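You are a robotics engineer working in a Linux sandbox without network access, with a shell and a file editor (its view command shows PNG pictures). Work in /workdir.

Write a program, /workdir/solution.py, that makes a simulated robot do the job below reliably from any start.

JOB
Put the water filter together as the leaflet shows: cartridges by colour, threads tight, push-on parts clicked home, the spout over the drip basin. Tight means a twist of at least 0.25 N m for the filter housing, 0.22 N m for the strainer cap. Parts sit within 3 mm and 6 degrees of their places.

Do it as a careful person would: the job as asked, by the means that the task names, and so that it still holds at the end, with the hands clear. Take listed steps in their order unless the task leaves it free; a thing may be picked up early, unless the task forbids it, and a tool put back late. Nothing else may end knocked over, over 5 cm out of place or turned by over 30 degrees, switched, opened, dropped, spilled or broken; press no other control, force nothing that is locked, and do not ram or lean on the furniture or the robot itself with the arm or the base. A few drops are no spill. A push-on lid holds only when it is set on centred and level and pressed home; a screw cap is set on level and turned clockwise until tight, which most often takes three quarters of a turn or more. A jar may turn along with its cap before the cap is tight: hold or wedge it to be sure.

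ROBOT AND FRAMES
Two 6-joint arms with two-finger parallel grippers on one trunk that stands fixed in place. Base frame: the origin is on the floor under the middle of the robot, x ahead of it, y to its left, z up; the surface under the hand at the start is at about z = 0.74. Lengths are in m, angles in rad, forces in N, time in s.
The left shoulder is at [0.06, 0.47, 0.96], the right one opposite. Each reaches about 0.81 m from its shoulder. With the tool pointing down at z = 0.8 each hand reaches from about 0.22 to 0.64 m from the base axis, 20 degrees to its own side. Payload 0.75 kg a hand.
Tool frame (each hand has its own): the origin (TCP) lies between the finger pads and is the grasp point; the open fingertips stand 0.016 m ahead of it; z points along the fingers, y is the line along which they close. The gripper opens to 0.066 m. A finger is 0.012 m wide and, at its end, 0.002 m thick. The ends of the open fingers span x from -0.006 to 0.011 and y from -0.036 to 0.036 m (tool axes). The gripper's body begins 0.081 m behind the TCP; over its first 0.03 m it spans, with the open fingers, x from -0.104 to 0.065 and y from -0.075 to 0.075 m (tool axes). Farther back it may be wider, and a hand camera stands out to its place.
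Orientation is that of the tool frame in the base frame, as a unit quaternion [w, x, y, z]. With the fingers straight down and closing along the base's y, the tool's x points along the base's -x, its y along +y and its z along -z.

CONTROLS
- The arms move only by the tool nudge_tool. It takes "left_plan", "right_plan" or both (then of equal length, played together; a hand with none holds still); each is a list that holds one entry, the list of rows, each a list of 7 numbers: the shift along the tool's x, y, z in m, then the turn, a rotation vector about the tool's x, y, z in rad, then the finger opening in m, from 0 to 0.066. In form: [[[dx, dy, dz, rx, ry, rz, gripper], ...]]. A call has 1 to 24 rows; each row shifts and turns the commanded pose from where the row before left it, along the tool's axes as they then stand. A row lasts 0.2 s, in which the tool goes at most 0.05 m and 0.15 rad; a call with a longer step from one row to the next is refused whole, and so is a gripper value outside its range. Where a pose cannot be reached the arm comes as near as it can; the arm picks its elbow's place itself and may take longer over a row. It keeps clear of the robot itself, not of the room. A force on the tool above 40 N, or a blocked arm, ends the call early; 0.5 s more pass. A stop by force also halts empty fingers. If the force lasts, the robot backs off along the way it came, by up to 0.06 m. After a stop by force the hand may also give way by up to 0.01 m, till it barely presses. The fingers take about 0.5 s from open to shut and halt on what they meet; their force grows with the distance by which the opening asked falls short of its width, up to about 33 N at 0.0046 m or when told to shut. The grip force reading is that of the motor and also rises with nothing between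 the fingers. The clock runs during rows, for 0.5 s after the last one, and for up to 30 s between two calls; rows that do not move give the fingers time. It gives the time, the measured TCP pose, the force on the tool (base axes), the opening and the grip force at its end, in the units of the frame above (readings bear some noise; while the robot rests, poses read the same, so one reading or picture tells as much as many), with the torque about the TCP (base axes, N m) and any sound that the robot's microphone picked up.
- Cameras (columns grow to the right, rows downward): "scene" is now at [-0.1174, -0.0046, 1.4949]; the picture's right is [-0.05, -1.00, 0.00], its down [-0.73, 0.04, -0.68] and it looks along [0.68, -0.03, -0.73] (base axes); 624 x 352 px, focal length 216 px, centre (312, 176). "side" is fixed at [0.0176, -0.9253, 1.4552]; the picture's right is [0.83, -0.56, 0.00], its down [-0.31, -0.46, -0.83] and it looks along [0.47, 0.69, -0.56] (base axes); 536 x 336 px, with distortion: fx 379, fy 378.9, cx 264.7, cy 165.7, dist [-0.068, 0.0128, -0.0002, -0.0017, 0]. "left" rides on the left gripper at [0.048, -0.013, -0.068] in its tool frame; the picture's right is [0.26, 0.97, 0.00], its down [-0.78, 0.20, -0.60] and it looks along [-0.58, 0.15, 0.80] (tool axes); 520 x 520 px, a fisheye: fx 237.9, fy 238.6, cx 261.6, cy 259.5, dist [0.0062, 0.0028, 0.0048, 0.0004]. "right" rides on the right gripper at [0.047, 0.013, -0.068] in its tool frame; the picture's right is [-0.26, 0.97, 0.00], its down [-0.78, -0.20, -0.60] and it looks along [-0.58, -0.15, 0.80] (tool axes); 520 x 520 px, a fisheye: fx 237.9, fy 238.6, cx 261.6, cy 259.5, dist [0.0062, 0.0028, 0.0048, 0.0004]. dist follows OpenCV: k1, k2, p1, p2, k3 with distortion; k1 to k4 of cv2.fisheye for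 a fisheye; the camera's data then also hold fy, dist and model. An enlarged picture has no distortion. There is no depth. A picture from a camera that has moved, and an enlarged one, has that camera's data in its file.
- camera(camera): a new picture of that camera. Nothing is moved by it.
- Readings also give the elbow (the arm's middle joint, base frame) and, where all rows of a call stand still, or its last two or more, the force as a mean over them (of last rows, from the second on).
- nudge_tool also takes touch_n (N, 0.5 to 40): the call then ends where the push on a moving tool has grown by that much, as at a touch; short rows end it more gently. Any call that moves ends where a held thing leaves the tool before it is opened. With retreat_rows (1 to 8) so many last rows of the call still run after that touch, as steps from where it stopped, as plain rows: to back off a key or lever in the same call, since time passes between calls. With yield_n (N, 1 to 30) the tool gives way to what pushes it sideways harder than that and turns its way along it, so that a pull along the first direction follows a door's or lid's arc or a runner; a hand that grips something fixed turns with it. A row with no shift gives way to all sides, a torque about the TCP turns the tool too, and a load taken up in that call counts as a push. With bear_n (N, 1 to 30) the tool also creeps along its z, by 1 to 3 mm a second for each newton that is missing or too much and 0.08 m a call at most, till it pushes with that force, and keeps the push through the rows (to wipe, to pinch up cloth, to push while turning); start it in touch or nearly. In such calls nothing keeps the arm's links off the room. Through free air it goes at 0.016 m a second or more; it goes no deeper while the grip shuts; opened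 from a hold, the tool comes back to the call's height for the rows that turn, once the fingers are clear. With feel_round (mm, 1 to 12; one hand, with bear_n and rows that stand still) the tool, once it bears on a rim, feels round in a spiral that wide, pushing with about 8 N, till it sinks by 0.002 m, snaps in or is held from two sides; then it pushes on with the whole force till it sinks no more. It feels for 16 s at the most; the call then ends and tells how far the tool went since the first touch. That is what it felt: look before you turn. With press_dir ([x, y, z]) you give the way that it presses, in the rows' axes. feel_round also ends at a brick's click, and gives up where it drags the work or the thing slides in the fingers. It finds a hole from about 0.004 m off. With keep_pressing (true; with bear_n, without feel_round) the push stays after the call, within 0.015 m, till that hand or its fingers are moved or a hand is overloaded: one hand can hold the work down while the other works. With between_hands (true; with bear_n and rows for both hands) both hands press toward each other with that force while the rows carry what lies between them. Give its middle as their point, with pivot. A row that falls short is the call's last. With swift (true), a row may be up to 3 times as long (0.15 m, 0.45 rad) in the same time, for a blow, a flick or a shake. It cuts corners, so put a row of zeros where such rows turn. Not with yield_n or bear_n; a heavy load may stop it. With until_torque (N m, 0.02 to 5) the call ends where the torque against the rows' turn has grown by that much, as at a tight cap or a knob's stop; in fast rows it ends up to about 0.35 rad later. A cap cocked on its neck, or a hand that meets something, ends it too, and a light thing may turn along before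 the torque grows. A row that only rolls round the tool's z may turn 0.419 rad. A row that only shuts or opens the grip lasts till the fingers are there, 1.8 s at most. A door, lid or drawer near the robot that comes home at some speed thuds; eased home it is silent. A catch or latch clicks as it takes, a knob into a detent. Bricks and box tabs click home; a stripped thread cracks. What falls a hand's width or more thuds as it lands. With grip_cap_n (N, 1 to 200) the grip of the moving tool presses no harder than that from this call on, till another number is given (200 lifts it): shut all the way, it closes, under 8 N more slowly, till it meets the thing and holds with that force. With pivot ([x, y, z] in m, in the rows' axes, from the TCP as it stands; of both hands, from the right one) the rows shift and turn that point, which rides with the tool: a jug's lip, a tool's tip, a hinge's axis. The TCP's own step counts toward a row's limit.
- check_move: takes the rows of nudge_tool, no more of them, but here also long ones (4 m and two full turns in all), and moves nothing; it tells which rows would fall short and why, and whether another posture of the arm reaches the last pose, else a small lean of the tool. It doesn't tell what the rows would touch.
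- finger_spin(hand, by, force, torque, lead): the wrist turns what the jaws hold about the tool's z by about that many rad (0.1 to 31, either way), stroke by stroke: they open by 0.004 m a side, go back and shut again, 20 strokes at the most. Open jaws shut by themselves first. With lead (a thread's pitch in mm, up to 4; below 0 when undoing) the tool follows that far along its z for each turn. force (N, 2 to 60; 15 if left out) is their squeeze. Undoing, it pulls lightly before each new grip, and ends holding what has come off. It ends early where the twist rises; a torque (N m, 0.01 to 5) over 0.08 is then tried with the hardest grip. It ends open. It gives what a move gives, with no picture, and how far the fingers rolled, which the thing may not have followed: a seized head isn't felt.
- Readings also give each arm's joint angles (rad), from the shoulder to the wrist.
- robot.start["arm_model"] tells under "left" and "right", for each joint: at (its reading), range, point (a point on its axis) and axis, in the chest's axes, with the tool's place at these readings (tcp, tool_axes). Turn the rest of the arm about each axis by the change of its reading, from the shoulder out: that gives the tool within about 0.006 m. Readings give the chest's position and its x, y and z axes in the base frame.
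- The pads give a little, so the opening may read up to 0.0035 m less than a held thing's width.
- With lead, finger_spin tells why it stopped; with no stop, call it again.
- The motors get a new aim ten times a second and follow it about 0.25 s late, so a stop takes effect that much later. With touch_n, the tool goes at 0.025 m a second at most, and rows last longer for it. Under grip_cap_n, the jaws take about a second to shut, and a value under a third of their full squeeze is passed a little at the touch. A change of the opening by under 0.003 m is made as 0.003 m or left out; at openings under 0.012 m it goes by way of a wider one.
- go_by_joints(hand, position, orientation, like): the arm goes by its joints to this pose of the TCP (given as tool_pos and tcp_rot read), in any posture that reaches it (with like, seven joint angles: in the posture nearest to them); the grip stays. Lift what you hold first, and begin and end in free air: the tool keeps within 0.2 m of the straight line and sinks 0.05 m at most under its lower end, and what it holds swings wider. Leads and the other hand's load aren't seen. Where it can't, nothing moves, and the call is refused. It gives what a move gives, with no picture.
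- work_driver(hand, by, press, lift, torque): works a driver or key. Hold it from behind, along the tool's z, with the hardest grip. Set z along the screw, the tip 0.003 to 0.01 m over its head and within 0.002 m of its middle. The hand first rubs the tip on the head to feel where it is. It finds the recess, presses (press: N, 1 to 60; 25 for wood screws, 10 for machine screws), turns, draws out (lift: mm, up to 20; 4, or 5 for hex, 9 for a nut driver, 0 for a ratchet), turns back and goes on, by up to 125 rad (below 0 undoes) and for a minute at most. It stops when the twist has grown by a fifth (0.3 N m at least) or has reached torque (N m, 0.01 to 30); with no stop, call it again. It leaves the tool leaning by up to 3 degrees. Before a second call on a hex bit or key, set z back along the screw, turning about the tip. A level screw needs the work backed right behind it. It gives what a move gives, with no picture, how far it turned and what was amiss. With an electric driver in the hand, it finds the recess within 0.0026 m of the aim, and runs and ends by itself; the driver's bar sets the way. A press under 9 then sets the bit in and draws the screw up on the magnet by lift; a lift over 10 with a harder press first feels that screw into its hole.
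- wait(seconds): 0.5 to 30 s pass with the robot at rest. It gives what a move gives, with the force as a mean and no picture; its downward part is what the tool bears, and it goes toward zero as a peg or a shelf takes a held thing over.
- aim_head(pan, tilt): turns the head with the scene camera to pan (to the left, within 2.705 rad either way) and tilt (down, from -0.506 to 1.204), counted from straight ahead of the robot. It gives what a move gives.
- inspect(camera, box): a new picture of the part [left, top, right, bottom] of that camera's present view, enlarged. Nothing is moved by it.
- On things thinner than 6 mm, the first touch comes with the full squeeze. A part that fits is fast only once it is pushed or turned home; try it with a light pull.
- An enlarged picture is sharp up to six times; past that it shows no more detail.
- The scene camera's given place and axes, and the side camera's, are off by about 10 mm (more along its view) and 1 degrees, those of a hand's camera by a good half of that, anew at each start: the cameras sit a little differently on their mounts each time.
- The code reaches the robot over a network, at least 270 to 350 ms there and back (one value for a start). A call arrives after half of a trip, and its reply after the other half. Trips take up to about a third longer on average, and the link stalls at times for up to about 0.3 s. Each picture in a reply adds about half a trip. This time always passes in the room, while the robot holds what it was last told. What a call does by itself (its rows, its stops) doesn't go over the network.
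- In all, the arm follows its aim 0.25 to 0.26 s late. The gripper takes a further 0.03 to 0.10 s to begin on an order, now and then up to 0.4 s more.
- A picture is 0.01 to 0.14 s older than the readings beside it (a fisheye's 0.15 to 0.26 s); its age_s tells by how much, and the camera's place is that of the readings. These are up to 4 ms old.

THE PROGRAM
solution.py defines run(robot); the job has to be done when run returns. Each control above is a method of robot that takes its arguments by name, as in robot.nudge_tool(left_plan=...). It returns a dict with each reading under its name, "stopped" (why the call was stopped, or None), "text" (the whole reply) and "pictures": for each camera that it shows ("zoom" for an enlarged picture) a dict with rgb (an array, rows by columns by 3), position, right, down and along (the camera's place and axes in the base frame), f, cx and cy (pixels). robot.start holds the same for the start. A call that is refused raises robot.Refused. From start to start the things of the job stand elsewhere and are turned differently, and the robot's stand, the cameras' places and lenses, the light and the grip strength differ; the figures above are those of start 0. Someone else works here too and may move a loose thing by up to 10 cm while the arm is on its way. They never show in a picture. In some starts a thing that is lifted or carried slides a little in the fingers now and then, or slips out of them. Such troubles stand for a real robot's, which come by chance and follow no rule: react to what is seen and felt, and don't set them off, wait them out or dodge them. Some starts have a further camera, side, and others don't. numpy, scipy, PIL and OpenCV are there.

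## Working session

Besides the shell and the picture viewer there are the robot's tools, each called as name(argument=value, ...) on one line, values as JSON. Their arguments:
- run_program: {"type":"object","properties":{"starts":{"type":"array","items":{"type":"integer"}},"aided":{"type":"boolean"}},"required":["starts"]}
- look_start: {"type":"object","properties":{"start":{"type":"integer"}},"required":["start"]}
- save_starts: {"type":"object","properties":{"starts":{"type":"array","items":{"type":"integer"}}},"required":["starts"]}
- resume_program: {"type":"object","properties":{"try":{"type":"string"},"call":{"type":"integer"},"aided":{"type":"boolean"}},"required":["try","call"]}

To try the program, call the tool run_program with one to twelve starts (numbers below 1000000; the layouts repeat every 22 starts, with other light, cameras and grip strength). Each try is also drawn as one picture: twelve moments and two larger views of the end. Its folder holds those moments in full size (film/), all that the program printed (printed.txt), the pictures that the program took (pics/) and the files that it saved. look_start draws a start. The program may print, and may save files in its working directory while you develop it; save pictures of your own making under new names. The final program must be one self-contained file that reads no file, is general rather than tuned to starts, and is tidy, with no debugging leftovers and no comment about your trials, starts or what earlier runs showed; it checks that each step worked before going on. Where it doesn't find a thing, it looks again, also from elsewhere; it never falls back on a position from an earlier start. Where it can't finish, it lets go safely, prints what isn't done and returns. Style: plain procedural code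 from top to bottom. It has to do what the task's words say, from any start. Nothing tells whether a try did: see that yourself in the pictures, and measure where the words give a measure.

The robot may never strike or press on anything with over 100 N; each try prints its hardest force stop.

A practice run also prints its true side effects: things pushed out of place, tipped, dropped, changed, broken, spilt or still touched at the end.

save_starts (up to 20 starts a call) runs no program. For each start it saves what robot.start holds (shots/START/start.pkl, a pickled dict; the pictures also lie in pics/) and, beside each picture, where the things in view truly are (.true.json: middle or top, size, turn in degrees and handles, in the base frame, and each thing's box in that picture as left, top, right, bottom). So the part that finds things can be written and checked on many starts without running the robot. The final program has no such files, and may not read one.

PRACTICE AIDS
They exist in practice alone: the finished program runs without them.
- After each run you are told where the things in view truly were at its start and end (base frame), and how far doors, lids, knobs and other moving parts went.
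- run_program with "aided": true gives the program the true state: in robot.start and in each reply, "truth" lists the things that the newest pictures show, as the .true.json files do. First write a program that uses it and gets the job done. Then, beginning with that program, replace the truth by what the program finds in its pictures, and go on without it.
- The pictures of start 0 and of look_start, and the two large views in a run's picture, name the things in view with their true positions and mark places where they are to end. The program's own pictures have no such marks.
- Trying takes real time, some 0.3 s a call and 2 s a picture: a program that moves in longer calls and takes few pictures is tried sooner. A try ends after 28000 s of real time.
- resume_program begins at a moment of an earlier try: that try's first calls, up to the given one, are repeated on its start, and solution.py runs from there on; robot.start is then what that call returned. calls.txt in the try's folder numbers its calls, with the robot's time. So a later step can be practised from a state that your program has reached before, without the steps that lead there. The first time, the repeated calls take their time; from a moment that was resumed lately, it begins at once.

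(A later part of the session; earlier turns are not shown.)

```bash
cd /workdir; cat src/e_*.py
```

```text
# ---------------------------------------------------------------- the arms' geometry

SIDE = dict(left=-1, right=1)
UPPER_ARM, FOREARM, HAND_LENGTH = np.array([0.05955, 0, 0.3]), 0.3, 0.1998
ARMS = {}


def shoulder(hand):
    return np.array([0.06, -0.47 * SIDE[hand], 0.96])


def chain(hand, angles):
    """For joint angles (any stack of six): the tool's pose, a point on each joint's axis and these axes."""
    a = np.moveaxis(np.asarray(angles), -1, 0)
    waist = rot_z(a[0])
    fore = waist @ rot_y(a[1] + a[2])
    rolled = fore @ rot_z(a[3])
    R = rolled @ rot_y(a[4]) @ rot_z(a[5])
    elbow = shoulder(hand) + waist @ rot_y(a[1]) @ UPPER_ARM
    wrist = elbow + FOREARM * fore[..., 2]
    root = 0 * elbow + shoulder(hand)
    axes = [waist[..., 2], waist[..., 1], waist[..., 1], fore[..., 2], rolled[..., 1], R[..., 2]]
    return pose(wrist + HAND_LENGTH * R[..., 2], R), np.stack([root, root, elbow] + 3 * [wrist], -2), np.stack(axes, -2)


def solve_chain(hand, T):
    """The joint angles, elbow up and wrist bent down, for tool poses; nan where out of reach."""
    w = T[..., :3, 3] - HAND_LENGTH * T[..., :3, 2] - shoulder(hand)
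    upper, crook = np.linalg.norm(UPPER_ARM), np.arctan2(UPPER_ARM[0], UPPER_ARM[2])
    cosine = (np.sum(w * w, -1) - upper ** 2 - FOREARM ** 2) / (2 * upper * FOREARM)
    bend = np.arccos(np.where(abs(cosine) <= 1, cosine, np.nan))
    raised = np.arctan2(np.hypot(w[..., 0], w[..., 1]), w[..., 2]) - crook
    raised = raised - np.arctan2(FOREARM * np.sin(bend), upper + FOREARM * np.cos(bend))
    M = np.swapaxes(rot_z(heading(w)) @ rot_y(raised + bend + crook), -1, -2) @ T[..., :3, :3]
    return np.stack([heading(w), raised, bend + crook, heading(M[..., 2]), np.arccos(np.clip(M[..., 2, 2], -1, 1)),
                     np.arctan2(M[..., 2, 1], -M[..., 2, 0])], -1)


def jacobian(hand, angles, point):
    """How each joint shifts a point of the tool and turns the tool."""
    _, points, axes = chain(hand, angles)
    return np.hstack([np.cross(axes, point - points), axes]).T


def loads(hand, angles):
    """The torque of the arm's own weight about each joint."""
    T, points, axes = chain(hand, angles)
    masses = [(1, 8, 0.35 * points[..., 1, :] + 0.65 * points[..., 2, :]), (2, 8, (points[..., 2, :] + points[..., 3, :]) / 2),
              (5, 7, T[..., :3, 3] + T[..., :3, :3] @ [-0.012, 0, -0.105])]
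    return sum(weight * np.cross(axes, centre[..., None, :] - points)[..., 2] * -(np.arange(6) <= last).astype(float)
               for last, weight, centre in masses)


# An arm's faults: six joint offsets, six sags under load, the shift of its stand and the turn of its camera.
FAULT_USUAL = np.concatenate([np.zeros(6), [0, 0, 0, -0.01, -0.015, 0], np.zeros(6)])
FAULT_SPREAD = np.concatenate([[0.04, 0.02, 0.02, 0.05, 0.05, 0.05], [1e-6, 0.001, 0.002, 0.01, 0.01, 0.01], [0.02] * 3, [0.008] * 3])


def true_pose(hand, angles, faults=None):
    """Where the tool really is when the joints read these angles."""
    faults = ARMS[hand]["faults"] if faults is None else faults
    return shifted(chain(hand, angles + faults[:6] + faults[6:12] * loads(hand, angles))[0], faults[12:15])


def angles_for(hand, T):
    """What the joints have to read for the tool to be really at T."""
    faults = ARMS[hand]["faults"]
    angles = solve_chain(hand, shifted(T, -faults[12:15]))
    return angles - faults[:6] - faults[6:12] * loads(hand, angles - faults[:6])


def tool(hand):
    return true_pose(hand, ARMS[hand]["angles"])


def mount(hand, faults=None):
    """The camera's pose in the tool's frame. Its turn is reckoned about the fingertips, whose place in the picture is known."""
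    faults = ARMS[hand]["faults"] if faults is None else faults
    return turned_about(np.array([FINGER_X, 0, FINGER_END]), turn(faults[15:])) @ ARMS[hand]["mount"]


def learn_faults(hand):
    """Fits the arm's faults to all places from which its camera has seen the base."""
    arm = ARMS[hand]
    angles, cameras, weights = [np.array(column) for column in zip(*arm["sightings"])]

    def misfit(u):
        faults = FAULT_USUAL + u * FAULT_SPREAD
        off = cameras @ inv(true_pose(hand, angles, faults) @ mount(hand, faults))
        shift = np.einsum("nij,nj->ni", off[:, :3], cameras[:, :, 3]) - cameras[:, :3, 3]
        return np.append(np.einsum("nij,nj->ni", weights, np.hstack([shift, turn_vector(off[:, :3, :3])])), u)

    best = least_squares(misfit, (arm["faults"] - FAULT_USUAL) / FAULT_SPREAD, loss="soft_l1", f_scale=2)
    arm["faults"] = FAULT_USUAL + best.x * FAULT_SPREAD
    return best.fun[:6 * len(angles)].reshape(-1, 6)


# ---------------------------------------------------------------- moving the arms

DROOP = np.array([0, 0.0027, 0.0023, 0, 0.008, 0])
PLAY = np.array([0.0045, 0.0065, 0.005, 0.001, 0.001, 0.002])
PLAY_PER_LOAD = np.array([0, 0.0008, 0, 0, 0, 0])
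SOFTNESS = np.array([0.015, 0.0038, 0.0038, 0.018, 0.014, 0.02])
HEARD = dict(clicks=0)


def quaternion_pose(p, q):
    return pose(p, Rotation.from_quat(np.roll(q, -1)).as_matrix())


def note_readings(reply):
    HEARD["clicks"] += any(word in str(reply.get("heard")) for word in ("snap", "click"))
    for hand, arm in ARMS.items():
        arm["read"] = quaternion_pose(reply[hand + "_tool_pos"], reply[hand + "_tcp_rot"])
        told = np.array(reply[hand + "_joint angles"])[[0, 1, 3, 4, 5, 6]] * ([1, 1, 1, 1, 1, 1] if hand == "right" else [-1, 1, 1, -1, 1, -1])
        arm["angles"] = told + joint_step(hand, told, arm["read"])
        arm["gap"] = reply[hand + "_finger_gap"]
        arm["wrench"] = np.append(reply.get(hand + "_mean force", reply[hand + "_ft_force"]), reply[hand + "_torque"])


def joint_step(hand, angles, T):
    """The small change of the angles that brings the chain's tool to T."""
    now = chain(hand, angles)[0]
    scale = np.array([1, 1, 1, 0.15, 0.15, 0.15])
    J = jacobian(hand, angles, now[:3, 3]) * scale[:, None]
    return np.linalg.solve(J.T @ J + 1e-4 * np.eye(6), J.T @ (difference(T, now) * scale))


def meet_arms(robot):
    for hand in SIDE:
        ARMS[hand] = dict(faults=FAULT_USUAL, sightings=[], way=np.zeros(6), bias=np.zeros(6), opening=WIDE_OPEN, holds=None, slipped=False)
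    note_readings(robot.start)
    for hand, arm in ARMS.items():
        arm["aim"] = arm["angles"].copy()
        arm["lens"] = make_view(robot.start["pictures"][hand])
        arm["told_mount"] = arm["mount"] = inv(arm["read"]) @ arm["lens"]["T"]


def lag(hand, angles, way):
    """How far the joints come to rest from their aim: they droop, and friction holds them back on their way."""
    load = loads(hand, angles)
    return DROOP * load - way * (PLAY + PLAY_PER_LOAD * abs(load))


def send(robot, hand, aims, **options):
    """Commands the joint angles aims, one row for each (more where the step is too long), and notes the readings."""
    arm, rows = ARMS[hand], []
    before = chain(hand, arm["aim"])[0]
    for T in chain(hand, np.array(aims))[0]:
        step = inv(before) @ T
        turned = turn_vector(step[:3, :3])
        count = int(max(np.linalg.norm(step[:3, 3]) / 0.048, np.linalg.norm(turned) / 0.145)) + 1
        rows += [[*(turn(-turned * k / count) @ step[:3, 3] / count), *(turned / count), arm["opening"]] for k in range(count)]
        before = T
    for first in range(0, len(rows), 24):
        reply = robot.nudge_tool(**{hand + "_plan": [np.array(rows[first:first + 24]).tolist()]}, **options)
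        note_readings(reply)
        if reply["stopped"]:
            break
    arm["aim"] = np.array(aims[-1])
    if reply["stopped"] or "out of reach" in reply["text"]:
        settle_aim(robot, hand, arm["angles"] - lag(hand, arm["angles"], 0))
    arm["slipped"] |= "left the tool" in str(reply["stopped"])
    return reply


def follow(robot, hand, path, rest=1, free=True, **options):
    """Takes the joints through the angles of path, one row for each, with their lag allowed for.

    A move that ends in free air tells how much the lag differs from what was expected.
    """
    arm, aims = ARMS[hand], []
    turning_point = arm["angles"]
    for angles in path:
        going = abs(angles - turning_point) > 0.002
        arm["way"] = np.where(going, np.sign(angles - turning_point), arm["way"])
        turning_point = np.where(going, angles, turning_point)
        aims.append(angles - lag(hand, angles, arm["way"]) - arm["bias"])
    reply = send(robot, hand, aims + aims[-1:] * rest, **options)
    if free and not reply["stopped"] and abs(arm["angles"] - path[-1]).max() < 0.04:
        arm["bias"] = np.clip(arm["bias"] + 0.6 * (arm["angles"] - path[-1]), -0.03, 0.03)
    return reply


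def settle_aim(robot, hand, angles):
    """Goes to these angles by the joints, after which the commanded pose is known exactly."""
    T = chain(hand, angles)[0]
    told = np.insert(angles, 2, 0) * [SIDE[hand], 1, 1, 1, SIDE[hand], 1, SIDE[hand]]
    try:
        note_readings(robot.go_by_joints(hand=hand, position=T[:3, 3].tolist(), like=told.tolist(),
                                         orientation=np.roll(Rotation.from_matrix(T[:3, :3]).as_quat(), 1).tolist()))
        ARMS[hand].update(aim=angles, way=np.zeros(6), bias=np.zeros(6))
    except robot.Refused:
        ARMS[hand].update(aim=ARMS[hand]["angles"], way=np.zeros(6), bias=-lag(hand, ARMS[hand]["angles"], 0))


def ease(robot, hand):
    """Takes the push off whatever the hand bears on, so that it doesn't spring when it comes free."""
    arm = ARMS[hand]
    send(robot, hand, [arm["angles"] - lag(hand, arm["angles"], 0.5 * arm["way"]) - arm["bias"]] * 2)


def glide(robot, hand, shift):
    """Shifts the commanded pose without turning it, which the arm follows most exactly."""
    rows = int(np.linalg.norm(shift) / 0.003) + 1
    shares = np.minimum(np.arange(1, rows + 2) / rows, 1)[:, None]
    aims = solve_chain(hand, shifted(chain(hand, ARMS[hand]["aim"])[0], shares * shift))
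    if not np.isnan(aims).any():
        send(robot, hand, aims)


def creep(robot, hand, step, rows=1):
    """Moves the joints by a small step from where they are, taking up the play of those that turn round."""
    arm = ARMS[hand]
    way = np.where(step != 0, np.sign(step), arm["way"])
    start = arm["aim"] + 0.9 * (lag(hand, arm["angles"], arm["way"]) - lag(hand, arm["angles"], way))
    arm["way"] = way
    return send(robot, hand, [start + step * min(k / rows, 1) for k in range(1, rows + 2)])


def correct(robot, hand, goal, point, within):
    """One step that brings a point riding with the tool towards its goal, sparing joints that would move too little.

    within is what counts as near enough sideways, in height and in tilt. Returns False if it is near enough already.
    """
    arm = ARMS[hand]
    scale = 1 / np.repeat(within, [2, 1, 3])
    now = tool(hand) @ pose(point)
    error = difference(goal @ pose(point), now)
    rows = int(np.linalg.norm(error[:3]) / 0.003) + 1
    error = error * scale
    if max(np.hypot(*error[:2]), abs(error[2]), np.linalg.norm(error[3:])) < 1:
        return False
    J = jacobian(hand, arm["angles"], now[:3, 3]) * scale[:, None]
    options = []
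    for moving in itertools.product((False, True), repeat=6):
        step = np.linalg.solve((J * moving).T @ (J * moving) + np.eye(6) / (0.02 * rows) ** 2, (J * moving).T @ error)
        doubt = np.where(step * arm["way"] > 0, 0.0003, 0.15 * PLAY + 0.0003) * moving
        options.append((np.sum((error - J @ step) ** 2) + np.sum((J * doubt) ** 2), step))
    creep(robot, hand, min(options, key=lambda option: option[0])[1], rows)
    return True


def trim(robot, hand, goal, point, within=(0.001, 0.0012, 1.5 * DEG)):
    for _ in range(3):
        if not correct(robot, hand, goal, point, within):
            break


def torques_for(hand, point, force):
    """The joints' torques for a push straight down through a point of the tool."""
    return jacobian(hand, ARMS[hand]["angles"], apply(tool(hand), point))[:3].T @ (-force * UP)


def push(robot, hand, point, force):
    """Pushes straight down through a point of the tool, by aiming each soft joint beyond where it is, and eases off."""
    arm, torques = ARMS[hand], torques_for(hand, point, force)
    full = arm["angles"] - lag(hand, arm["angles"], np.tanh(torques)) - arm["bias"] + SOFTNESS * torques
    send(robot, hand, [*np.linspace(arm["aim"], full, 8), full, full, full])
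    send(robot, hand, np.linspace(arm["aim"], arm["angles"] - lag(hand, arm["angles"], 0) - arm["bias"], 5))
    arm["way"] = np.zeros(6)


def set_opening(robot, hand, opening, **options):
    ARMS[hand]["opening"] = float(np.clip(opening, 0, WIDE_OPEN))
    send(robot, hand, [ARMS[hand]["aim"]] * 2, **options)


def joint_line(hand, start, end, pace=1.0):
    """Angles from start to end, one for each row, setting off and arriving gently."""
    poses = chain(hand, np.linspace(start, end, 9))[0]
    steps = inv(poses[:-1]) @ poses[1:]
    rows = 8 * max(np.linalg.norm(steps[:, :3, 3], axis=1).max() / 0.042, np.linalg.norm(turn_vector(steps[:, :3, :3]), axis=1).max() / 0.12,
                   abs(end - start).max() / 1.2) / pace
    speed = np.minimum(1, np.minimum(np.arange(1, int(rows) + 4), np.arange(int(rows) + 3, 0, -1)) / 2.5)
    return start + (end - start) * (np.cumsum(speed) / speed.sum())[:, None]


def straight_line(start, end, stride):
    """Poses from start to end, one for each row."""
    step = difference(end, start)
    count = int(max(np.linalg.norm(step[:3]), 0.3 * np.linalg.norm(step[3:])) / stride) + 1
    return np.array([twist(step * k / count, start[:3, 3]) @ start for k in range(1, count + 1)])


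def slide(robot, hand, *goals, stride=0.012):
    """Moves the tool straight to each of the goals. Where something holds it back it eases off, and the result is False."""
    path = np.vstack([angles_for(hand, straight_line(a, b, stride)) for a, b in zip((tool(hand), *goals), goals)])
    path = path[~np.isnan(path).any(1)]
    if not len(path) or follow(robot, hand, path)["stopped"]:
        return False
    if np.linalg.norm((tool(hand) - true_pose(hand, path[-1]))[:3, 3]) > 0.012:
        ARMS[hand]["bias"] = np.zeros(6)
        ease(robot, hand)
        return False
    return True


# ---------------------------------------------------------------- the hands' cameras


def hand_view(hand, picture):
    view = make_view(picture)
    read = view["T"] @ inv(ARMS[hand]["told_mount"])
    view["angles"] = ARMS[hand]["angles"] + joint_step(hand, ARMS[hand]["angles"], read)
    view["tool"] = true_pose(hand, view["angles"])
    view["T"] = view["tool"] @ mount(hand)
    return view


def look(robot, hand):
    return hand_view(hand, robot.camera(camera=hand)["pictures"][hand])


def look_closely(robot, hand, points):
    """An enlarged picture from a hand's camera that shows these points."""
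    pixels = project(dict(ARMS[hand]["lens"], T=tool(hand) @ mount(hand)), points)
    low, high = pixels.min(0), pixels.max(0)
    half = np.clip((high - low).max() / 2 + 12, 105, 150)
    middle = np.clip((low + high) / 2, half + 1, 519 - half)
    reply = robot.inspect(camera=hand, box=np.append(middle - half, middle + half).tolist())
    return hand_view(hand, reply["pictures"]["zoom"])
```

```bash
cd /workdir; cat src/g_*.py; cat src/k_*.py
```

```text
# ---------------------------------------------------------------- planning: postures, grips and ways

ROOM = dict(parts=[])
BACK_OFF, LIFT, REGRIP_COST = 0.055, 0.04, 6
LOWEST, HIGHEST = np.array([-2.9, -1.7, 0.52, -2.7, 0.22, -2.9]), np.array([2.9, 1.185, 2.95, 2.7, 2.08, 2.9])
SPARE = np.array([0, 0.025, 0.15, 0.25, 0.1, 0.1])


def leaning(azimuth, lean):
    """The tool's axes when it points down and, by lean, outwards along azimuth."""
    return rot_z(azimuth) @ rot_y(-lean) @ DOWNWARD


def rest_angles(hand):
    return solve_chain(hand, pose([0.27, -0.62 * SIDE[hand], 1.1], leaning(-35 * DEG * SIDE[hand], 0)))


def strain(angles, lenient=False):
    """How awkward postures are; infinite where the arm cannot take them. Plans keep a margin that a lenient check gives up."""
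    _, _, elbow, forearm, wrist, roll = np.moveaxis(angles, -1, 0)
    fine = ((angles > LOWEST - lenient * SPARE) & (angles < HIGHEST + lenient * SPARE)).all(-1)
    cost = (np.maximum(1 - elbow, 0) / 0.35) ** 2 + (np.maximum(0.55 - wrist, 0) / 0.22) ** 2 + (forearm / 1.8) ** 2 + (roll / 2.8) ** 4
    return np.where(fine, cost, np.inf)


def within_reach(hand, T):
    """Angles for pose T, drawn in towards the shoulder and stood more upright as far as it takes."""
    inward = unit((shoulder(hand) - T[:3, 3]) * [1, 1, 0])
    tried = [(shift + 0.12 * share, pose(T[:3, 3] + shift * inward, turn(share * turn_vector(turn_onto(T[:3, 2], -UP))) @ T[:3, :3]))
             for shift in np.arange(-0.06, 0.4, 0.01) for share in (0, 0.25, 0.5, 1)]
    angles = angles_for(hand, np.array([T for _, T in tried]))
    return angles[np.argmin(np.array([abs(change) for change, _ in tried]) + 0.01 * strain(angles))]


def loose_parts(kind=None):
    return [part for part in ROOM["parts"] if kind in (None, part["kind"]) and not part["on"] and part["kind"] not in FIXTURES]


def shape_of(part):
    return moved(part["T"], SHAPES[part["kind"]])


def whereabouts(part):
    """Where a part is or, if it has gone missing, where it last was; None if it was never seen."""
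    return part["last"] if part["T"] is None else part["T"]


def stand_of(kind):
    return next((part for part in ROOM["parts"] if part["kind"] == STAND.get(kind) and part["T"] is not None), None)


def rests_on(stand, part):
    if stand is None or STAND.get(part["kind"]) != stand["kind"] or whereabouts(part) is None:
        return False
    return any(np.linalg.norm((whereabouts(stand) @ T - whereabouts(part))[:3, 3]) < 0.012 for T in ON_STAND[part["kind"]])


def surroundings(*left_out):
    """The solids of everything on the table, but for some parts and what the hands hold."""
    held = [arm["holds"] for arm in ARMS.values()]
    parts = [part for part in ROOM["parts"] if part["T"] is not None and not any(part is other for other in [*left_out, *held])]
    return TRUNK + moved(ROOM["base"], BASE) + [solid for part in parts for solid in shape_of(part)]


def clearance(tools, balls, solids, floor=TABLE_TOP):
    """For each of a stack of poses, how far the balls that ride with it stay from the solids and the table."""
    points = apply(tools, balls[:, :3])
    flat = points.reshape(-1, 3)
    gap = flat[:, 2] - floor
    for s in solids:
        near = np.flatnonzero(np.sum((flat - s["T"][:3, 3]) ** 2, 1) < (bulk(s) + 0.075) ** 2)
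        gap[near] = np.minimum(gap[near], distance_to([s], flat[near]))
    return (gap.reshape(points.shape[:2]) - balls[:, 3]).min(1)


def part_balls(kind, T=np.eye(4)):
    """Points on a part's surface, as balls of no size."""
    return np.pad(apply(T, surface_points(kind)), ((0, 0), (0, 1)))


def opening_for(width):
    return min(width + 0.018, WIDE_OPEN)


@functools.cache
def grips(kind):
    """All ways to grip a part: the tool's poses in the part's frame, the widths, and which are fit for mounting."""
    found = []
    for middle, closing, width, depth, for_mounting in grip_lines(kind):
        across = UP if abs(closing[2]) < 0.5 else np.eye(3)[0]
        for sign in (1, -1)[:1 + (len(spins(kind)) == 1)]:
            axes = np.stack([np.cross(sign * closing, -across), sign * closing, -across], 1)
            leans = np.arange(-180, 180, 7.5) * DEG
            to_low_corner = np.clip(leans / (15 * DEG), -1, 1)[:, None] * [0.003 * (kind == "ring"), 0, 0]
            tools = pose(middle, axes @ rot_y(leans)) @ pose([-FINGER_X, 0, -depth] + to_low_corner)
            balls = hand_balls(opening_for(width))
            room = np.min([clearance(tools @ pose([0, 0, -back]), balls, SHAPES[kind], -1) for back in (0, 0.015, 0.03, BACK_OFF)], 0)
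            body = np.min([clearance(tools @ pose([0, 0, -back]), balls[20:], SHAPES[kind], -1) for back in (0, 0.03, BACK_OFF)], 0)
            found += [(T, width, for_mounting) for T in tools[(room > 0.003) & (body > (0.012 if kind == "spout" else 0))]]
    return [np.array(column) for column in zip(*found)]


def tool_costs(hand, tools, width, solids, rise, lenient=False):
    """What it costs to have the tool at each of these poses, to lift it by rise and to back it off with open fingers."""
    cost, margin = np.full(len(tools), np.inf), -0.003 if lenient else 0.002
    some = (tools[:, 2, 2] < -0.1) & (abs(tools[:, 2, 1]) < 0.87)
    cost[some] = sum(share * strain(angles_for(hand, T), lenient) for share, T in
                     ((1, tools[some]), (0.3, tools[some] @ pose([0, 0, -BACK_OFF])), (0.5, shifted(tools[some], rise * UP))))
    some = np.isfinite(cost)
    if some.any():
        at, balls = tools[some], hand_balls(opening_for(width))
        tips = clearance(at, balls[:8], solids)
        body = np.min([clearance(at, balls[8:], solids), clearance(shifted(at, rise / 2 * UP), balls, solids)]
                      + [clearance(at @ pose([0, 0, -back]), balls, solids) for back in (BACK_OFF / 2, BACK_OFF)], 0)
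        cost[some] += ((np.arccos(np.minimum(-at[:, 2, 2], 1)) / (45 * DEG)) ** 3 + 6 * at[:, 2, 1] ** 2 + 2 * np.maximum(at[:, 2, 0], 0) ** 0.5
                       + np.where((tips > margin - 0.0055) & (body > margin), (np.maximum(0.016 - body, 0) / 0.008) ** 2, np.inf))
    return cost


def grip_costs(hand, kind, T, solids, wanted, rise=LIFT):
    """What each of the wanted grips costs with the part at T, at its best spin; and the tool's pose for it."""
    tools, widths, _ = grips(kind)
    tools = T @ pose(R=rot_z(spins(kind))) @ tools[:, None]
    cost = np.full(tools.shape[:2], np.inf)
    for width in np.unique(widths[wanted & (widths > 0)]):
        some = wanted & (widths == width)
        cost[some] = tool_costs(hand, tools[some].reshape(-1, 4, 4), width, solids, rise).reshape(some.sum(), -1)
    return cost.min(1), tools[np.arange(len(cost)), cost.argmin(1)]


def take_costs(part, solids):
    """What each grip on a part costs each hand where the part is, and the tool's poses for them."""
    return map(np.array, zip(*[grip_costs(hand, part["kind"], part["T"], solids, True, lift_for(part)) for hand in SIDE]))


def seat_of(part):
    return ROOM["base"] @ part["seat"]


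def seatings(part):
    """The poses in which a part may be put on, each with its cost: spout and elbow can be swivelled once they are on."""
    yaws = dict(spout=(0, 30, 60, 90), elbow=(0, -45, 45, 90)).get(part["kind"], (0,))
    return [(seat_of(part) @ pose(R=rot_z(yaw * DEG)), (2.5 + abs(yaw) / 45) * (yaw != 0)) for yaw in yaws]


def headroom(part):
    """How high over its seat a part is brought in."""
    return HEADROOM.get(part["kind"], part["sink"] + 0.03)


def lift_for(part):
    """How far a part is lifted when it is taken: right off its seat if it is on there."""
    on_seat = "seat" in part and np.linalg.norm((part["T"] - seat_of(part))[:2, 3]) < 0.02
    return max(headroom(part), LIFT) if on_seat else LIFT


def upright(T):
    return T[2, 2] > 0.9


def resting_places(kind, lying, solids):
    """Free places where a part can be set down between two grips, standing or lying."""
    ways = [T[:3, :3] for T in ways_to_rest(kind, lying)[::(6 if kind == "spout" else 3) if lying else 2]]
    count = 1 if lying else 8 if len(ways) == 1 else 3
    places = []
    for R in ways:
        spots = shifted(on_table(kind, R), grid_of(np.arange(0.24, 0.6, 0.03), np.arange(-0.42, 0.43, 0.03)))
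        free = clearance(spots, part_balls(kind), solids, -1)
        worth = np.minimum(free, 0.06) - 0.1 * np.hypot(spots[:, 0, 3] - 0.36, spots[:, 1, 3])
        chosen = []
        for k in np.argsort(-worth):
            if free[k] > 0.02 and len(chosen) < count and all(np.linalg.norm(spots[k, :3, 3] - T[:3, 3]) > 0.07 for T in chosen):
                chosen.append(spots[k])
        places += chosen
    return places


def places_for(part, solids):
    """Free places for a part: standing, and also lying if it lies now or can't stand."""
    standing = resting_places(part["kind"], False, solids)
    return standing + ([] if standing and upright(part["T"]) else resting_places(part["kind"], True, solids))


def plan_grip(part):
    """The next move of a part: the hand, the tool's pose, the grip's width, where to set it down (None: on its seat), the cost."""
    kind, solids = part["kind"], surroundings(part)
    if kind == "ring" and stand_of(kind) is not None:
        solids = solids + moved(stand_of(kind)["T"], RIB_ENDS)
    _, widths, for_mounting = grips(kind)
    here, tools = take_costs(part, solids)
    if np.isinf(here.min()):
        return None
    onward = np.min([[grip_costs(hand, kind, T, solids, for_mounting, headroom(part))[0] + extra for hand in SIDE]
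                     for T, extra in seatings(part)], 0)
    via, places = np.full(onward.shape, -1), []
    if (here + onward).min() > (100 if kind == "spout" else REGRIP_COST + 1):
        places = places_for(part, solids)
        useful = np.isfinite(here).any(0) | np.isfinite(onward).any(0) | for_mounting
        there = np.array([[grip_costs(hand, kind, T, solids, useful)[0] for hand in SIDE] for T in places])
        for _ in range(2 if places else 0):
            through = there + (there + onward).min((1, 2), keepdims=True) + REGRIP_COST
            via = np.where(through.min(0) < onward, through.argmin(0), via)
            onward = np.minimum(onward, through.min(0))
    best = np.unravel_index(np.argmin(here + onward), here.shape)
    if np.isinf(here[best] + onward[best]):
        return None
    return list(SIDE)[best[0]], tools[best], widths[best[1]], places[via[best]] if via[best] >= 0 else None, (here + onward)[best]


def way_clearance(hand, path, solids):
    """How far the hand, what it holds and the forearm stay from everything along a path of angles."""
    arm = ARMS[hand]
    balls = hand_balls(max(arm["gap"], arm["opening"]))
    if arm["holds"] is not None:
        balls = np.vstack([balls, part_balls(arm["holds"]["kind"], arm["grip"])])
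    joints = chain(hand, path)[1] + arm["faults"][12:15]
    forearm = pose(joints[:, 3], np.eye(3)), pose((joints[:, 3] + joints[:, 2]) / 2, np.eye(3))
    return np.min([clearance(true_pose(hand, path), balls, solids)]
                  + [clearance(T, np.array([[0, 0, 0, 0.045]]), solids) for T in forearm], 0)


def plan_way(hand, goal):
    """Joint angles to pass on the way to the angles goal: straight there if that is clear, else over the top."""
    start, solids = ARMS[hand]["angles"], surroundings()
    ends = true_pose(hand, np.array([start, goal]))
    ways = [[start, goal]]
    for height in (0.86, 0.92, 0.98, 1.05, 1.12):
        for inward in (0, 0.1):
            over = [within_reach(hand, shifted(T, max(height - T[2, 3], 0) * UP + inward * unit((shoulder(hand) - T[:3, 3]) * [1, 1, 0])))
                    for T in ends]
            ways += [[start, over[0], goal], [start, over[1], goal], [start, *over, goal]]
    at_ends = np.minimum(way_clearance(hand, np.array([start, goal]), solids), 0.03)
    best = (-np.inf, None)
    for way in ways:
        path = np.vstack([np.linspace(a, b, int(abs(b - a).max() / 0.06) + 8) for a, b in zip(way, way[1:])])
        places = true_pose(hand, path)[:, :3, 3]
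        wanted = np.min([np.minimum(end + 0.3 * np.linalg.norm(places - T[:3, 3], axis=1), 0.03) for end, T in zip(at_ends, ends)], 0)
        short = (way_clearance(hand, path, solids) - wanted).min()
        if short > -0.002:
            return way
        best = max(best, (short, way), key=lambda option: option[0])
    return best[1]


def travel(robot, hand, angles):
    """Takes the hand to these angles, clear of everything; the other arm makes way first."""
    for other in ARMS:
        if other != hand:
            park(robot, other)
    way = plan_way(hand, angles)
    pace = 1.0 if ARMS[hand]["holds"] is None else 0.8
    return follow(robot, hand, np.vstack([joint_line(hand, a, b, pace) for a, b in zip(way, way[1:]) if abs(b - a).max() > 1e-4]))


def park(robot, hand):
    if abs(ARMS[hand]["angles"] - rest_angles(hand)).max() < 0.1:
        return
    way = plan_way(hand, rest_angles(hand))
    follow(robot, hand, np.vstack([joint_line(hand, a, b) for a, b in zip(way, way[1:])]), rest=0)
    settle_aim(robot, hand, rest_angles(hand))
# ---------------------------------------------------------------- the job


def set_task(part, step):
    _, place, height, yaw, sink = step
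    part.update(seat=pose([*place, height], rot_z(yaw * DEG)), sink=sink, clicks=HEARD["clicks"])
    return part


def easiest_part(robot, step):
    """Of the loose parts that will do for a step, the one that is the easiest to bring."""
    parts = [set_task(part, step) for part in loose_parts(step[0])]
    seen = [part for part in parts if part["T"] is not None]
    if len(seen) < 2:
        return (seen + parts)[0]
    plans = [plan_grip(part) for part in seen]
    return seen[np.argmin([np.inf if plan is None else plan[4] for plan in plans])]


def get_ready(robot):
    """Parks the arms, finds the base and the parts, and learns how the arms really stand."""
    meet_arms(robot)
    for hand, arm in ARMS.items():
        follow(robot, hand, joint_line(hand, arm["angles"], rest_angles(hand)), rest=0)
        settle_aim(robot, hand, rest_angles(hand))
    if not (find_base(robot) or find_base(robot)):
        return False
    ROOM["parts"] = [dict(kind=kind, T=None, last=None, on=False, level=True, missed=[])
                     for kind in (*FIXTURES, *[step[0] for step in ORDER])]
    survey(robot)
    for hand in ARMS:
        learnt = learn_arm(robot, hand) or learn_arm(robot, hand)
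        park(robot, hand)
        if not learnt:
            return False
    return True


def finish_up(robot):
    """Sets down what a hand still holds and takes both hands clear."""
    for hand, arm in ARMS.items():
        if arm["holds"] is not None:
            put_down(robot, hand)
        park(robot, hand)


def run(robot):
    steps = list(ORDER)
    if get_ready(robot):
        while steps:
            if steps[0] in (ORDER[3], ORDER[6]):
                clear_the_way(robot, steps)
            if not mount_part(robot, easiest_part(robot, steps[0])):
                break
            steps.pop(0)
        finish_up(robot)
    if steps:
        print("Not done:", ", ".join(step[0] for step in steps))
```

```bash
cd /workdir; cat src/i_*.py src/ia_*.py
```

```text
# ---------------------------------------------------------------- seeing what the hand works on


def hidden_by(hand, view, *left_out):
    """All that a hand's picture shows besides some parts: the table, the other things and the fingers."""
    return TABLE + surroundings(*left_out) + moved(view["tool"], fingers(ARMS[hand]["gap"]))


def fit_part(views, kind, T, others, spread, reach):
    motion, share, count, _ = fit(views, moved(T, SHAPES[kind]), others, T[:3, 3], np.diag(spread), reach)
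    return motion @ T, share * min(count / 30, 1)


def look_at(robot, hand, kind, T):
    """An enlarged picture of a part at T, or of its lower end if it is tall."""
    points = apply(T, surface_points(kind))
    return look_closely(robot, hand, points[points[:, 2] < points[:, 2].min() + 0.09])


def locate_stand(hand, view, stand):
    """Finds exactly where a stand is, and with it what rests on it."""
    load, stand["last"] = [part for part in ROOM["parts"] if part["T"] is not None and rests_on(stand, part)], stand["T"]
    score, T = find_part(view, stand, hidden_by(hand, view, stand, *load), 0.13)
    if score > CONVINCING:
        for thing in (stand, *load):
            thing["T"] = T @ inv(stand["last"]) @ thing["T"]


def locate(robot, hand, part):
    """Finds exactly where a part rests, from where the hand is. False if it is not about where it was expected."""
    kind, expected, stand = part["kind"], part["T"], stand_of(part["kind"])
    view = classify(balanced(look(robot, hand)))
    if rests_on(stand, part):
        locate_stand(hand, view, stand)
    part["last"] = part["T"]
    others = hidden_by(hand, view, part)
    score, T = find_part(view, part, others, 0.13)
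    if score < CONVINCING:
        part.update(T=None, level=False, missed=part["missed"] + [expected])
        return False
    tilt = 0.03 if kind == "spout" or not part["level"] else 0.01
    part["T"] = fit_part([view, look_at(robot, hand, kind, T)], kind, T, others, [0.002, 0.002, 0.001, tilt, tilt, 0.05], 12)[0]
    part["missed"] = []
    closest = min(np.linalg.norm(turn_vector(part["T"][:3, :3] @ rot_z(spin) @ expected[:3, :3].T)) for spin in spins(kind))
    return np.linalg.norm((part["T"] - expected)[:3, 3]) < 0.025 and closest < 15 * DEG


def see_grip(hand, views):
    """Finds how the held part lies in the fingers: about as it was taken, unless the pictures show that it has slid or tipped."""
    arm, at = ARMS[hand], views[0]["tool"]
    solids, others, pinch = SHAPES[arm["holds"]["kind"]], hidden_by(hand, views[0]), apply(at, [FINGER_X, 0, 0.008])
    if arm["holds"]["kind"] == "ring" and arm["gap"] < 0.05:
        return

    def laid(T, spread, reach):
        motion, share, count, _ = fit(views, moved(T, solids), others, pinch, np.diag(spread) @ np.kron(np.eye(2), at[:3, :3].T), reach)
        return share * min(count / 60, 1), motion @ T

    firm, guesses = laid(at @ arm["grip"], [0.001, 0.0005, 0.001, 0.003, 0.01, 0.008], 10), [at @ arm["grip"]]
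    if firm[0] < 0.48:
        ways = [turned_about(pinch, turn(angle * DEG * at[:3, 1])) @ guesses[0] for angle in range(-54, 55, 6)]
        places = grid_of(np.arange(-0.012, 0.013, 0.002), np.arange(-0.006, 0.031, 0.002)) @ at[:3, [0, 2, 1]].T
        guesses += [T for _, T in search(unexplained(classify(balanced(views[0])), others), solids, ways, places, np.inf)[:5]]
    slid = max([laid(T, [0.004, 0.0007, 0.004, 0.03, 0.12, 0.05], 32) for T in guesses], key=lambda option: option[0])
    share, T = slid if slid[0] > 1.1 * firm[0] + 0.02 else firm
    if share > 0.3:
        arm["grip"] = inv(at) @ T


def see_base(hand, views):
    """The base's pose as this hand sees it from where it is, or as noted if it is hidden. Notes where the base has slid to."""
    arm, at = ARMS[hand], views[0]["tool"]
    around = TABLE + moved(at, fingers(arm["gap"]))
    around += [solid for part in ROOM["parts"] if part["T"] is not None and not part["on"]
               for solid in moved(held_pose(hand) if part is arm["holds"] else part["T"], SHAPES[part["kind"]])]
    load = [solid for part in ROOM["parts"] if part["on"] for solid in moved(inv(ROOM["base"]), shape_of(part))]
    best = (0.4, ROOM["base"])
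    for within in (0, 0.03, 0.13):
        start = seek_base(classify(balanced(views[0])), around, within) if within else ROOM["base"]
        if start is not None:
            freedom = np.diag([0.003, 0.003, 0.002, 0.006, 0.006, 0.012])
            motion, share, count, _ = fit(views, moved(start, BASE), around + moved(start, load), at[:3, 3], freedom, 16)
            best = max(best, (share * min(count / 40, 1), motion @ start), key=lambda option: option[0])
        if best[0] > 0.55:
            break
    shift_base(best[1])
    return best[1]


def as_if_exact(views, base):
    """The views with their cameras moved so that the base, which they show at this pose, lies where it is noted."""
    return [dict(view, T=ROOM["base"] @ inv(base) @ view["T"], tool=ROOM["base"] @ inv(base) @ view["tool"]) for view in views]


# ---------------------------------------------------------------- taking parts and setting them down

SQUEEZE, TOUCH = dict(ring=8, gauze=12), 4


def held_pose(hand):
    return tool(hand) @ ARMS[hand]["grip"]


def above_table(at):
    """The tool's pose, raised if its fingertips would touch the table."""
    corners = apply(at, [(FINGER_X + x, y, FINGER_END) for x in (-0.006, 0.006) for y in (-0.03, 0.03)])
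    return shifted(at, max(TABLE_TOP + 0.0003 - corners[:, 2].min(), 0) * UP)


def approach(robot, hand, at, width):
    """Brings the open fingers from their backed-off pose round a part."""
    ARMS[hand]["opening"] = opening_for(width)
    slide(robot, hand, at @ pose([0, 0, -0.035]))
    slide(robot, hand, at, stride=0.008)
    trim(robot, hand, at, np.array([0, 0, 0.01]))


def back_off(robot, hand):
    slide(robot, hand, tool(hand) @ pose([0, 0, -BACK_OFF]))


def still_held(hand):
    """Whether the part is still between the fingers, as their opening shows. One that is gone counts as lost."""
    arm = ARMS[hand]
    if arm["holds"] is not None and (arm["slipped"] or arm["gap"] < (0.3 if arm["holds"]["kind"] == "ring" else 0.4) * arm["width"]):
        arm["holds"].update(T=None, last=held_pose(hand), level=False)
        arm.update(holds=None, opening=WIDE_OPEN)
    return arm["holds"] is not None


def take(robot, hand, part, at, width):
    """Grips a part with the tool at a pose, corrected by a look from near by, and lifts it."""
    arm = ARMS[hand]
    grip, expected = inv(at) @ part["T"], part["T"]
    arm["opening"] = WIDE_OPEN
    travel(robot, hand, angles_for(hand, at @ pose([0, 0, -BACK_OFF])))
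    if not locate(robot, hand, part):
        return False
    if len(spins(part["kind"])) > 4:
        part["T"] = pose(part["T"][:3, 3], turn_onto(expected[:3, 2], part["T"][:3, 2]) @ expected[:3, :3])
    else:
        part["T"] = min(part["T"] @ pose(R=rot_z(spins(part["kind"]))), key=lambda T: np.linalg.norm(difference(T, expected)[3:]))
    at = above_table(part["T"] @ inv(grip))
    if np.isinf(strain(angles_for(hand, at), True)):
        return False
    approach(robot, hand, at, width)
    if part["kind"] == "ring" and not rests_on(stand_of("ring"), part):
        push(robot, hand, np.array([FINGER_X, 0, FINGER_END]), TOUCH)
    set_opening(robot, hand, 0, grip_cap_n=SQUEEZE.get(part["kind"], 200))
    missed = difference(inv(tool(hand)) @ at, np.eye(4)) * [1, 0, 1, 0, 1, 0]
    arm.update(holds=part, grip=twist(missed, np.zeros(3)) @ inv(at) @ part["T"], width=width, taken_at=tool(hand), slipped=False)
    slide(robot, hand, shifted(tool(hand), lift_for(part) * UP), stride=0.008)
    return still_held(hand)


def let_go(robot, hand):
    """Opens the fingers and backs off the way they came."""
    arm = ARMS[hand]
    ease(robot, hand)
    arm["holds"]["T"] = held_pose(hand)
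    set_opening(robot, hand, opening_for(arm["width"]), grip_cap_n=200)
    arm["holds"] = None
    back_off(robot, hand)


def best_pose(hand, places, rise):
    """Of some places, each with a cost, the pose for the held part that suits the arm best; None if none will do."""
    arm = ARMS[hand]
    poses = [(T @ pose(R=rot_z(spin)), extra) for T, extra in places for spin in spins(arm["holds"]["kind"])]
    for lenient in (False, True) if poses else ():
        tools = np.array([T for T, _ in poses]) @ inv(arm["grip"])
        cost = tool_costs(hand, tools, arm["width"], surroundings(), rise, lenient) + [extra for _, extra in poses]
        if np.isfinite(cost.min()):
            return poses[cost.argmin()][0]
    return None


def carry(robot, hand, places, rise):
    """Carries the held part to over the best of some places. Returns its pose there, None if that can't be done."""
    T = best_pose(hand, places, rise)
    if T is not None:
        travel(robot, hand, angles_for(hand, shifted(T, rise * UP) @ inv(ARMS[hand]["grip"])))
    return T if still_held(hand) else None


def height_over(hand, T):
    return (held_pose(hand) - T)[2, 3]


def touch_down(robot, hand, T):
    """Lowers the held part step by step till it rests on something, which should be when it is at T."""
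    slide(robot, hand, shifted(tool(hand), -0.008 * UP), stride=0.004)
    asked = height_over(hand, T)
    while asked > -0.004 and height_over(hand, T) - asked < 0.006 and still_held(hand):
        step = min(asked + 0.0045, 0.007)
        glide(robot, hand, -step * UP)
        asked -= step


def put_down(robot, hand, place=None):
    """Sets the held part down: at this place or, if it has slid so that this won't do, at any free one or where it was taken."""
    arm = ARMS[hand]
    part, T = arm["holds"], None
    for _ in range(3):
        T = None if place is None else carry(robot, hand, [(place, 0)], LIFT)
        for lying in (False, True):
            if T is None and still_held(hand):
                T = carry(robot, hand, [(free, 0) for free in resting_places(part["kind"], lying, surroundings())], LIFT)
        before, place = arm["grip"], T
        if T is None:
            break
        see_grip(hand, [look(robot, hand)])
        if (abs(difference(arm["grip"], before)) < np.repeat([0.006, 3 * DEG], 3)).all():
            break
    if T is None and still_held(hand):
        T = arm["taken_at"] @ arm["grip"]
        travel(robot, hand, angles_for(hand, shifted(arm["taken_at"], LIFT * UP)))
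    if still_held(hand):
        touch_down(robot, hand, T)
    if still_held(hand):
        let_go(robot, hand)
        part.update(T=shifted(T, (part["T"] - T)[:3, 3] * [1, 1, 0]), level=True)
# ---------------------------------------------------------------- getting at parts that can't be gripped where they are

DRAWING_FORCE = 5


def least_cost(part, solids):
    """What the easiest grip on a part costs among these solids."""
    return min(grip_costs(hand, part["kind"], part["T"], solids, True)[0].min() for hand in SIDE)


def shift_part(robot, part, coming=()):
    """Moves a part to a free place where it can be taken even when more solids have come. False if there is no way to."""
    kind, solids = part["kind"], surroundings(part)
    here, tools = take_costs(part, solids)
    places = places_for(part, [*solids, *coming]) if np.isfinite(here).any() else []
    cost = np.array([here + [grip_costs(hand, kind, T, [*solids, *coming], np.isfinite(here).any(0))[0] for hand in SIDE] for T in places])
    if not np.isfinite(cost).any():
        return False
    place, side, grip = np.unravel_index(cost.argmin(), cost.shape)
    if take(robot, list(SIDE)[side], part, tools[side, grip], grips(kind)[1][grip]):
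        put_down(robot, list(SIDE)[side], places[place])
    return True


def make_room(robot, part, others):
    """Moves aside one of these other parts that bars the grip which would be the easiest on a part without them. False if none does."""
    cost, tools = take_costs(part, surroundings(part, *others))
    side, grip = np.unravel_index(cost.argmin(), cost.shape)
    hand, at, width = list(SIDE)[side], tools[side, grip], grips(part["kind"])[1][grip]
    kept_free = [cyl(0.11, TABLE_TOP, TABLE_TOP + 0.02, "unknown", apply(at, -0.08 * UP)[:2])]
    return np.isfinite(cost.min()) and any(shift_part(robot, other, kept_free) for other in others
                                           if np.isinf(tool_costs(hand, at[None], width, shape_of(other), LIFT)[0]))


def touching(place):
    """The tool's poses in which the lowest corner of its fingertips is at a place, and that corner for each."""
    azimuth, lean = np.reshape(np.meshgrid(np.arange(-90, 91, 7.5) * DEG, np.arange(0, 68, 7.5) * DEG), (2, -1))
    corners = np.array([FINGER_X, 0, FINGER_END]) + np.minimum(lean / (12 * DEG), 1)[:, None] * [0.0055, 0, 0]
    return pose(place, leaning(azimuth, lean)) @ pose(-corners), corners


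def plan_drawing(part, solids):
    """How to draw a part to where it can be gripped, or nearer: the hand, the tool's pose, the pinch's width (0: pressed on), the shift."""
    points = apply(part["T"], surface_points(part["kind"]))
    width = 0.048 if np.ptp(points, axis=0).max() < 0.045 else 0
    places = [points.mean(0) - 0.003 * UP] if width else [[*apply(part["T"], z * UP)[:2], points[:, 2].max()] for z in (-0.03, 0, 0.03)]
    tools, best = np.vstack([touching(place)[0] for place in places]), (np.inf, None)
    for hand in SIDE:
        here, outward = tool_costs(hand, tools, width, solids, 0.02, True), (part["T"][:3, 3] - shoulder(hand)) * [1, 1, 0]
        for shift in rot_z(np.arange(0, 360, 20) * DEG)[..., 0] * 0.04 if np.isfinite(here.min()) else ():
            if clearance(shifted(part["T"], np.outer([0.5, 1], shift)), part_balls(part["kind"]), solids, -1).min() > 0.004:
                cost = here + tool_costs(hand, shifted(tools, shift), width, solids, 0.02, True)
                gain = -shift @ unit(outward) * (np.linalg.norm(outward) > 0.62)
                then = min(least_cost(dict(part, T=shifted(part["T"], shift)), solids), 15 if gain > 0.02 else np.inf)
                best = min(best, (0.2 * cost.min() + then - 200 * gain, (hand, tools[cost.argmin()], width, shift)), key=lambda way: way[0])
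    return best[1]


def draw(robot, part):
    """Draws a part along the table: pinched if it is small, else sliding or rolling under the fingertips. False if there is no way to."""
    plan, expected = plan_drawing(part, surroundings(part)), part["T"]
    if plan is None:
        return False
    hand, at, width, shift = plan
    ARMS[hand]["opening"] = WIDE_OPEN
    travel(robot, hand, within_reach(hand, at @ pose([0, 0, -BACK_OFF])))
    if locate(robot, hand, part):
        at = shifted(at, (part["T"] - expected)[:3, 3])
        approach(robot, hand, shifted(at, 0.005 * UP * (not width)), width)
        if width:
            set_opening(robot, hand, 0, grip_cap_n=200)
        path = angles_for(hand, np.vstack([[at] * 3, straight_line(at, shifted(at, shift), 0.004)]))
        path = path + SOFTNESS * torques_for(hand, np.array([FINGER_X, 0, FINGER_END]), 0 if width else DRAWING_FORCE)
        if not np.isnan(path).any():
            follow(robot, hand, path, free=False)
        set_opening(robot, hand, opening_for(width))
        slide(robot, hand, shifted(tool(hand), 0.025 * UP), stride=0.006)
        ARMS[hand]["opening"] = WIDE_OPEN
        back_off(robot, hand)
        part["T"] = shifted(part["T"], 0.6 * shift)
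        locate(robot, hand, part)
    return True


def free_up(robot, part):
    """Makes one move towards being able to grip a part; False if there is none. The spout can't stand, so it is the last to be moved."""
    others = [other for other in loose_parts() if other is not part and other["T"] is not None]
    return (make_room(robot, part, [other for other in others if other["kind"] != "spout"]) or draw(robot, part)
            or make_room(robot, part, others))


def barred(part, coming):
    """Whether solids that are to come would make a part much harder to get at, other loose parts aside."""
    solids = surroundings(*loose_parts())
    now, later = least_cost(part, solids), least_cost(part, solids + coming)
    return later > max(10, now + 3) if np.isfinite(now) else plan_drawing(part, solids + coming) is None


def clear_the_way(robot, steps):
    """Moves to the front of the table those parts that the cartridges and housings, once they are on, would bar the way to."""
    if any(part["T"] is None for part in loose_parts()):
        survey(robot)
    for part in [part for part in loose_parts() if part["kind"] != "spout"]:
        its_turn = max(k for k, step in enumerate(steps) if step[0] == part["kind"])
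        coming = [solid for kind, place, height, _, _ in steps[:its_turn] if height > 0.05
                  for solid in moved(ROOM["base"] @ pose([*place, height]), SHAPES[kind])]
        for _ in range(6 if coming else 0):
            if part["T"] is None and not find_again(robot, part) or not barred(part, coming):
                break
            if not (shift_part(robot, part, coming) or free_up(robot, part)):
                break
```

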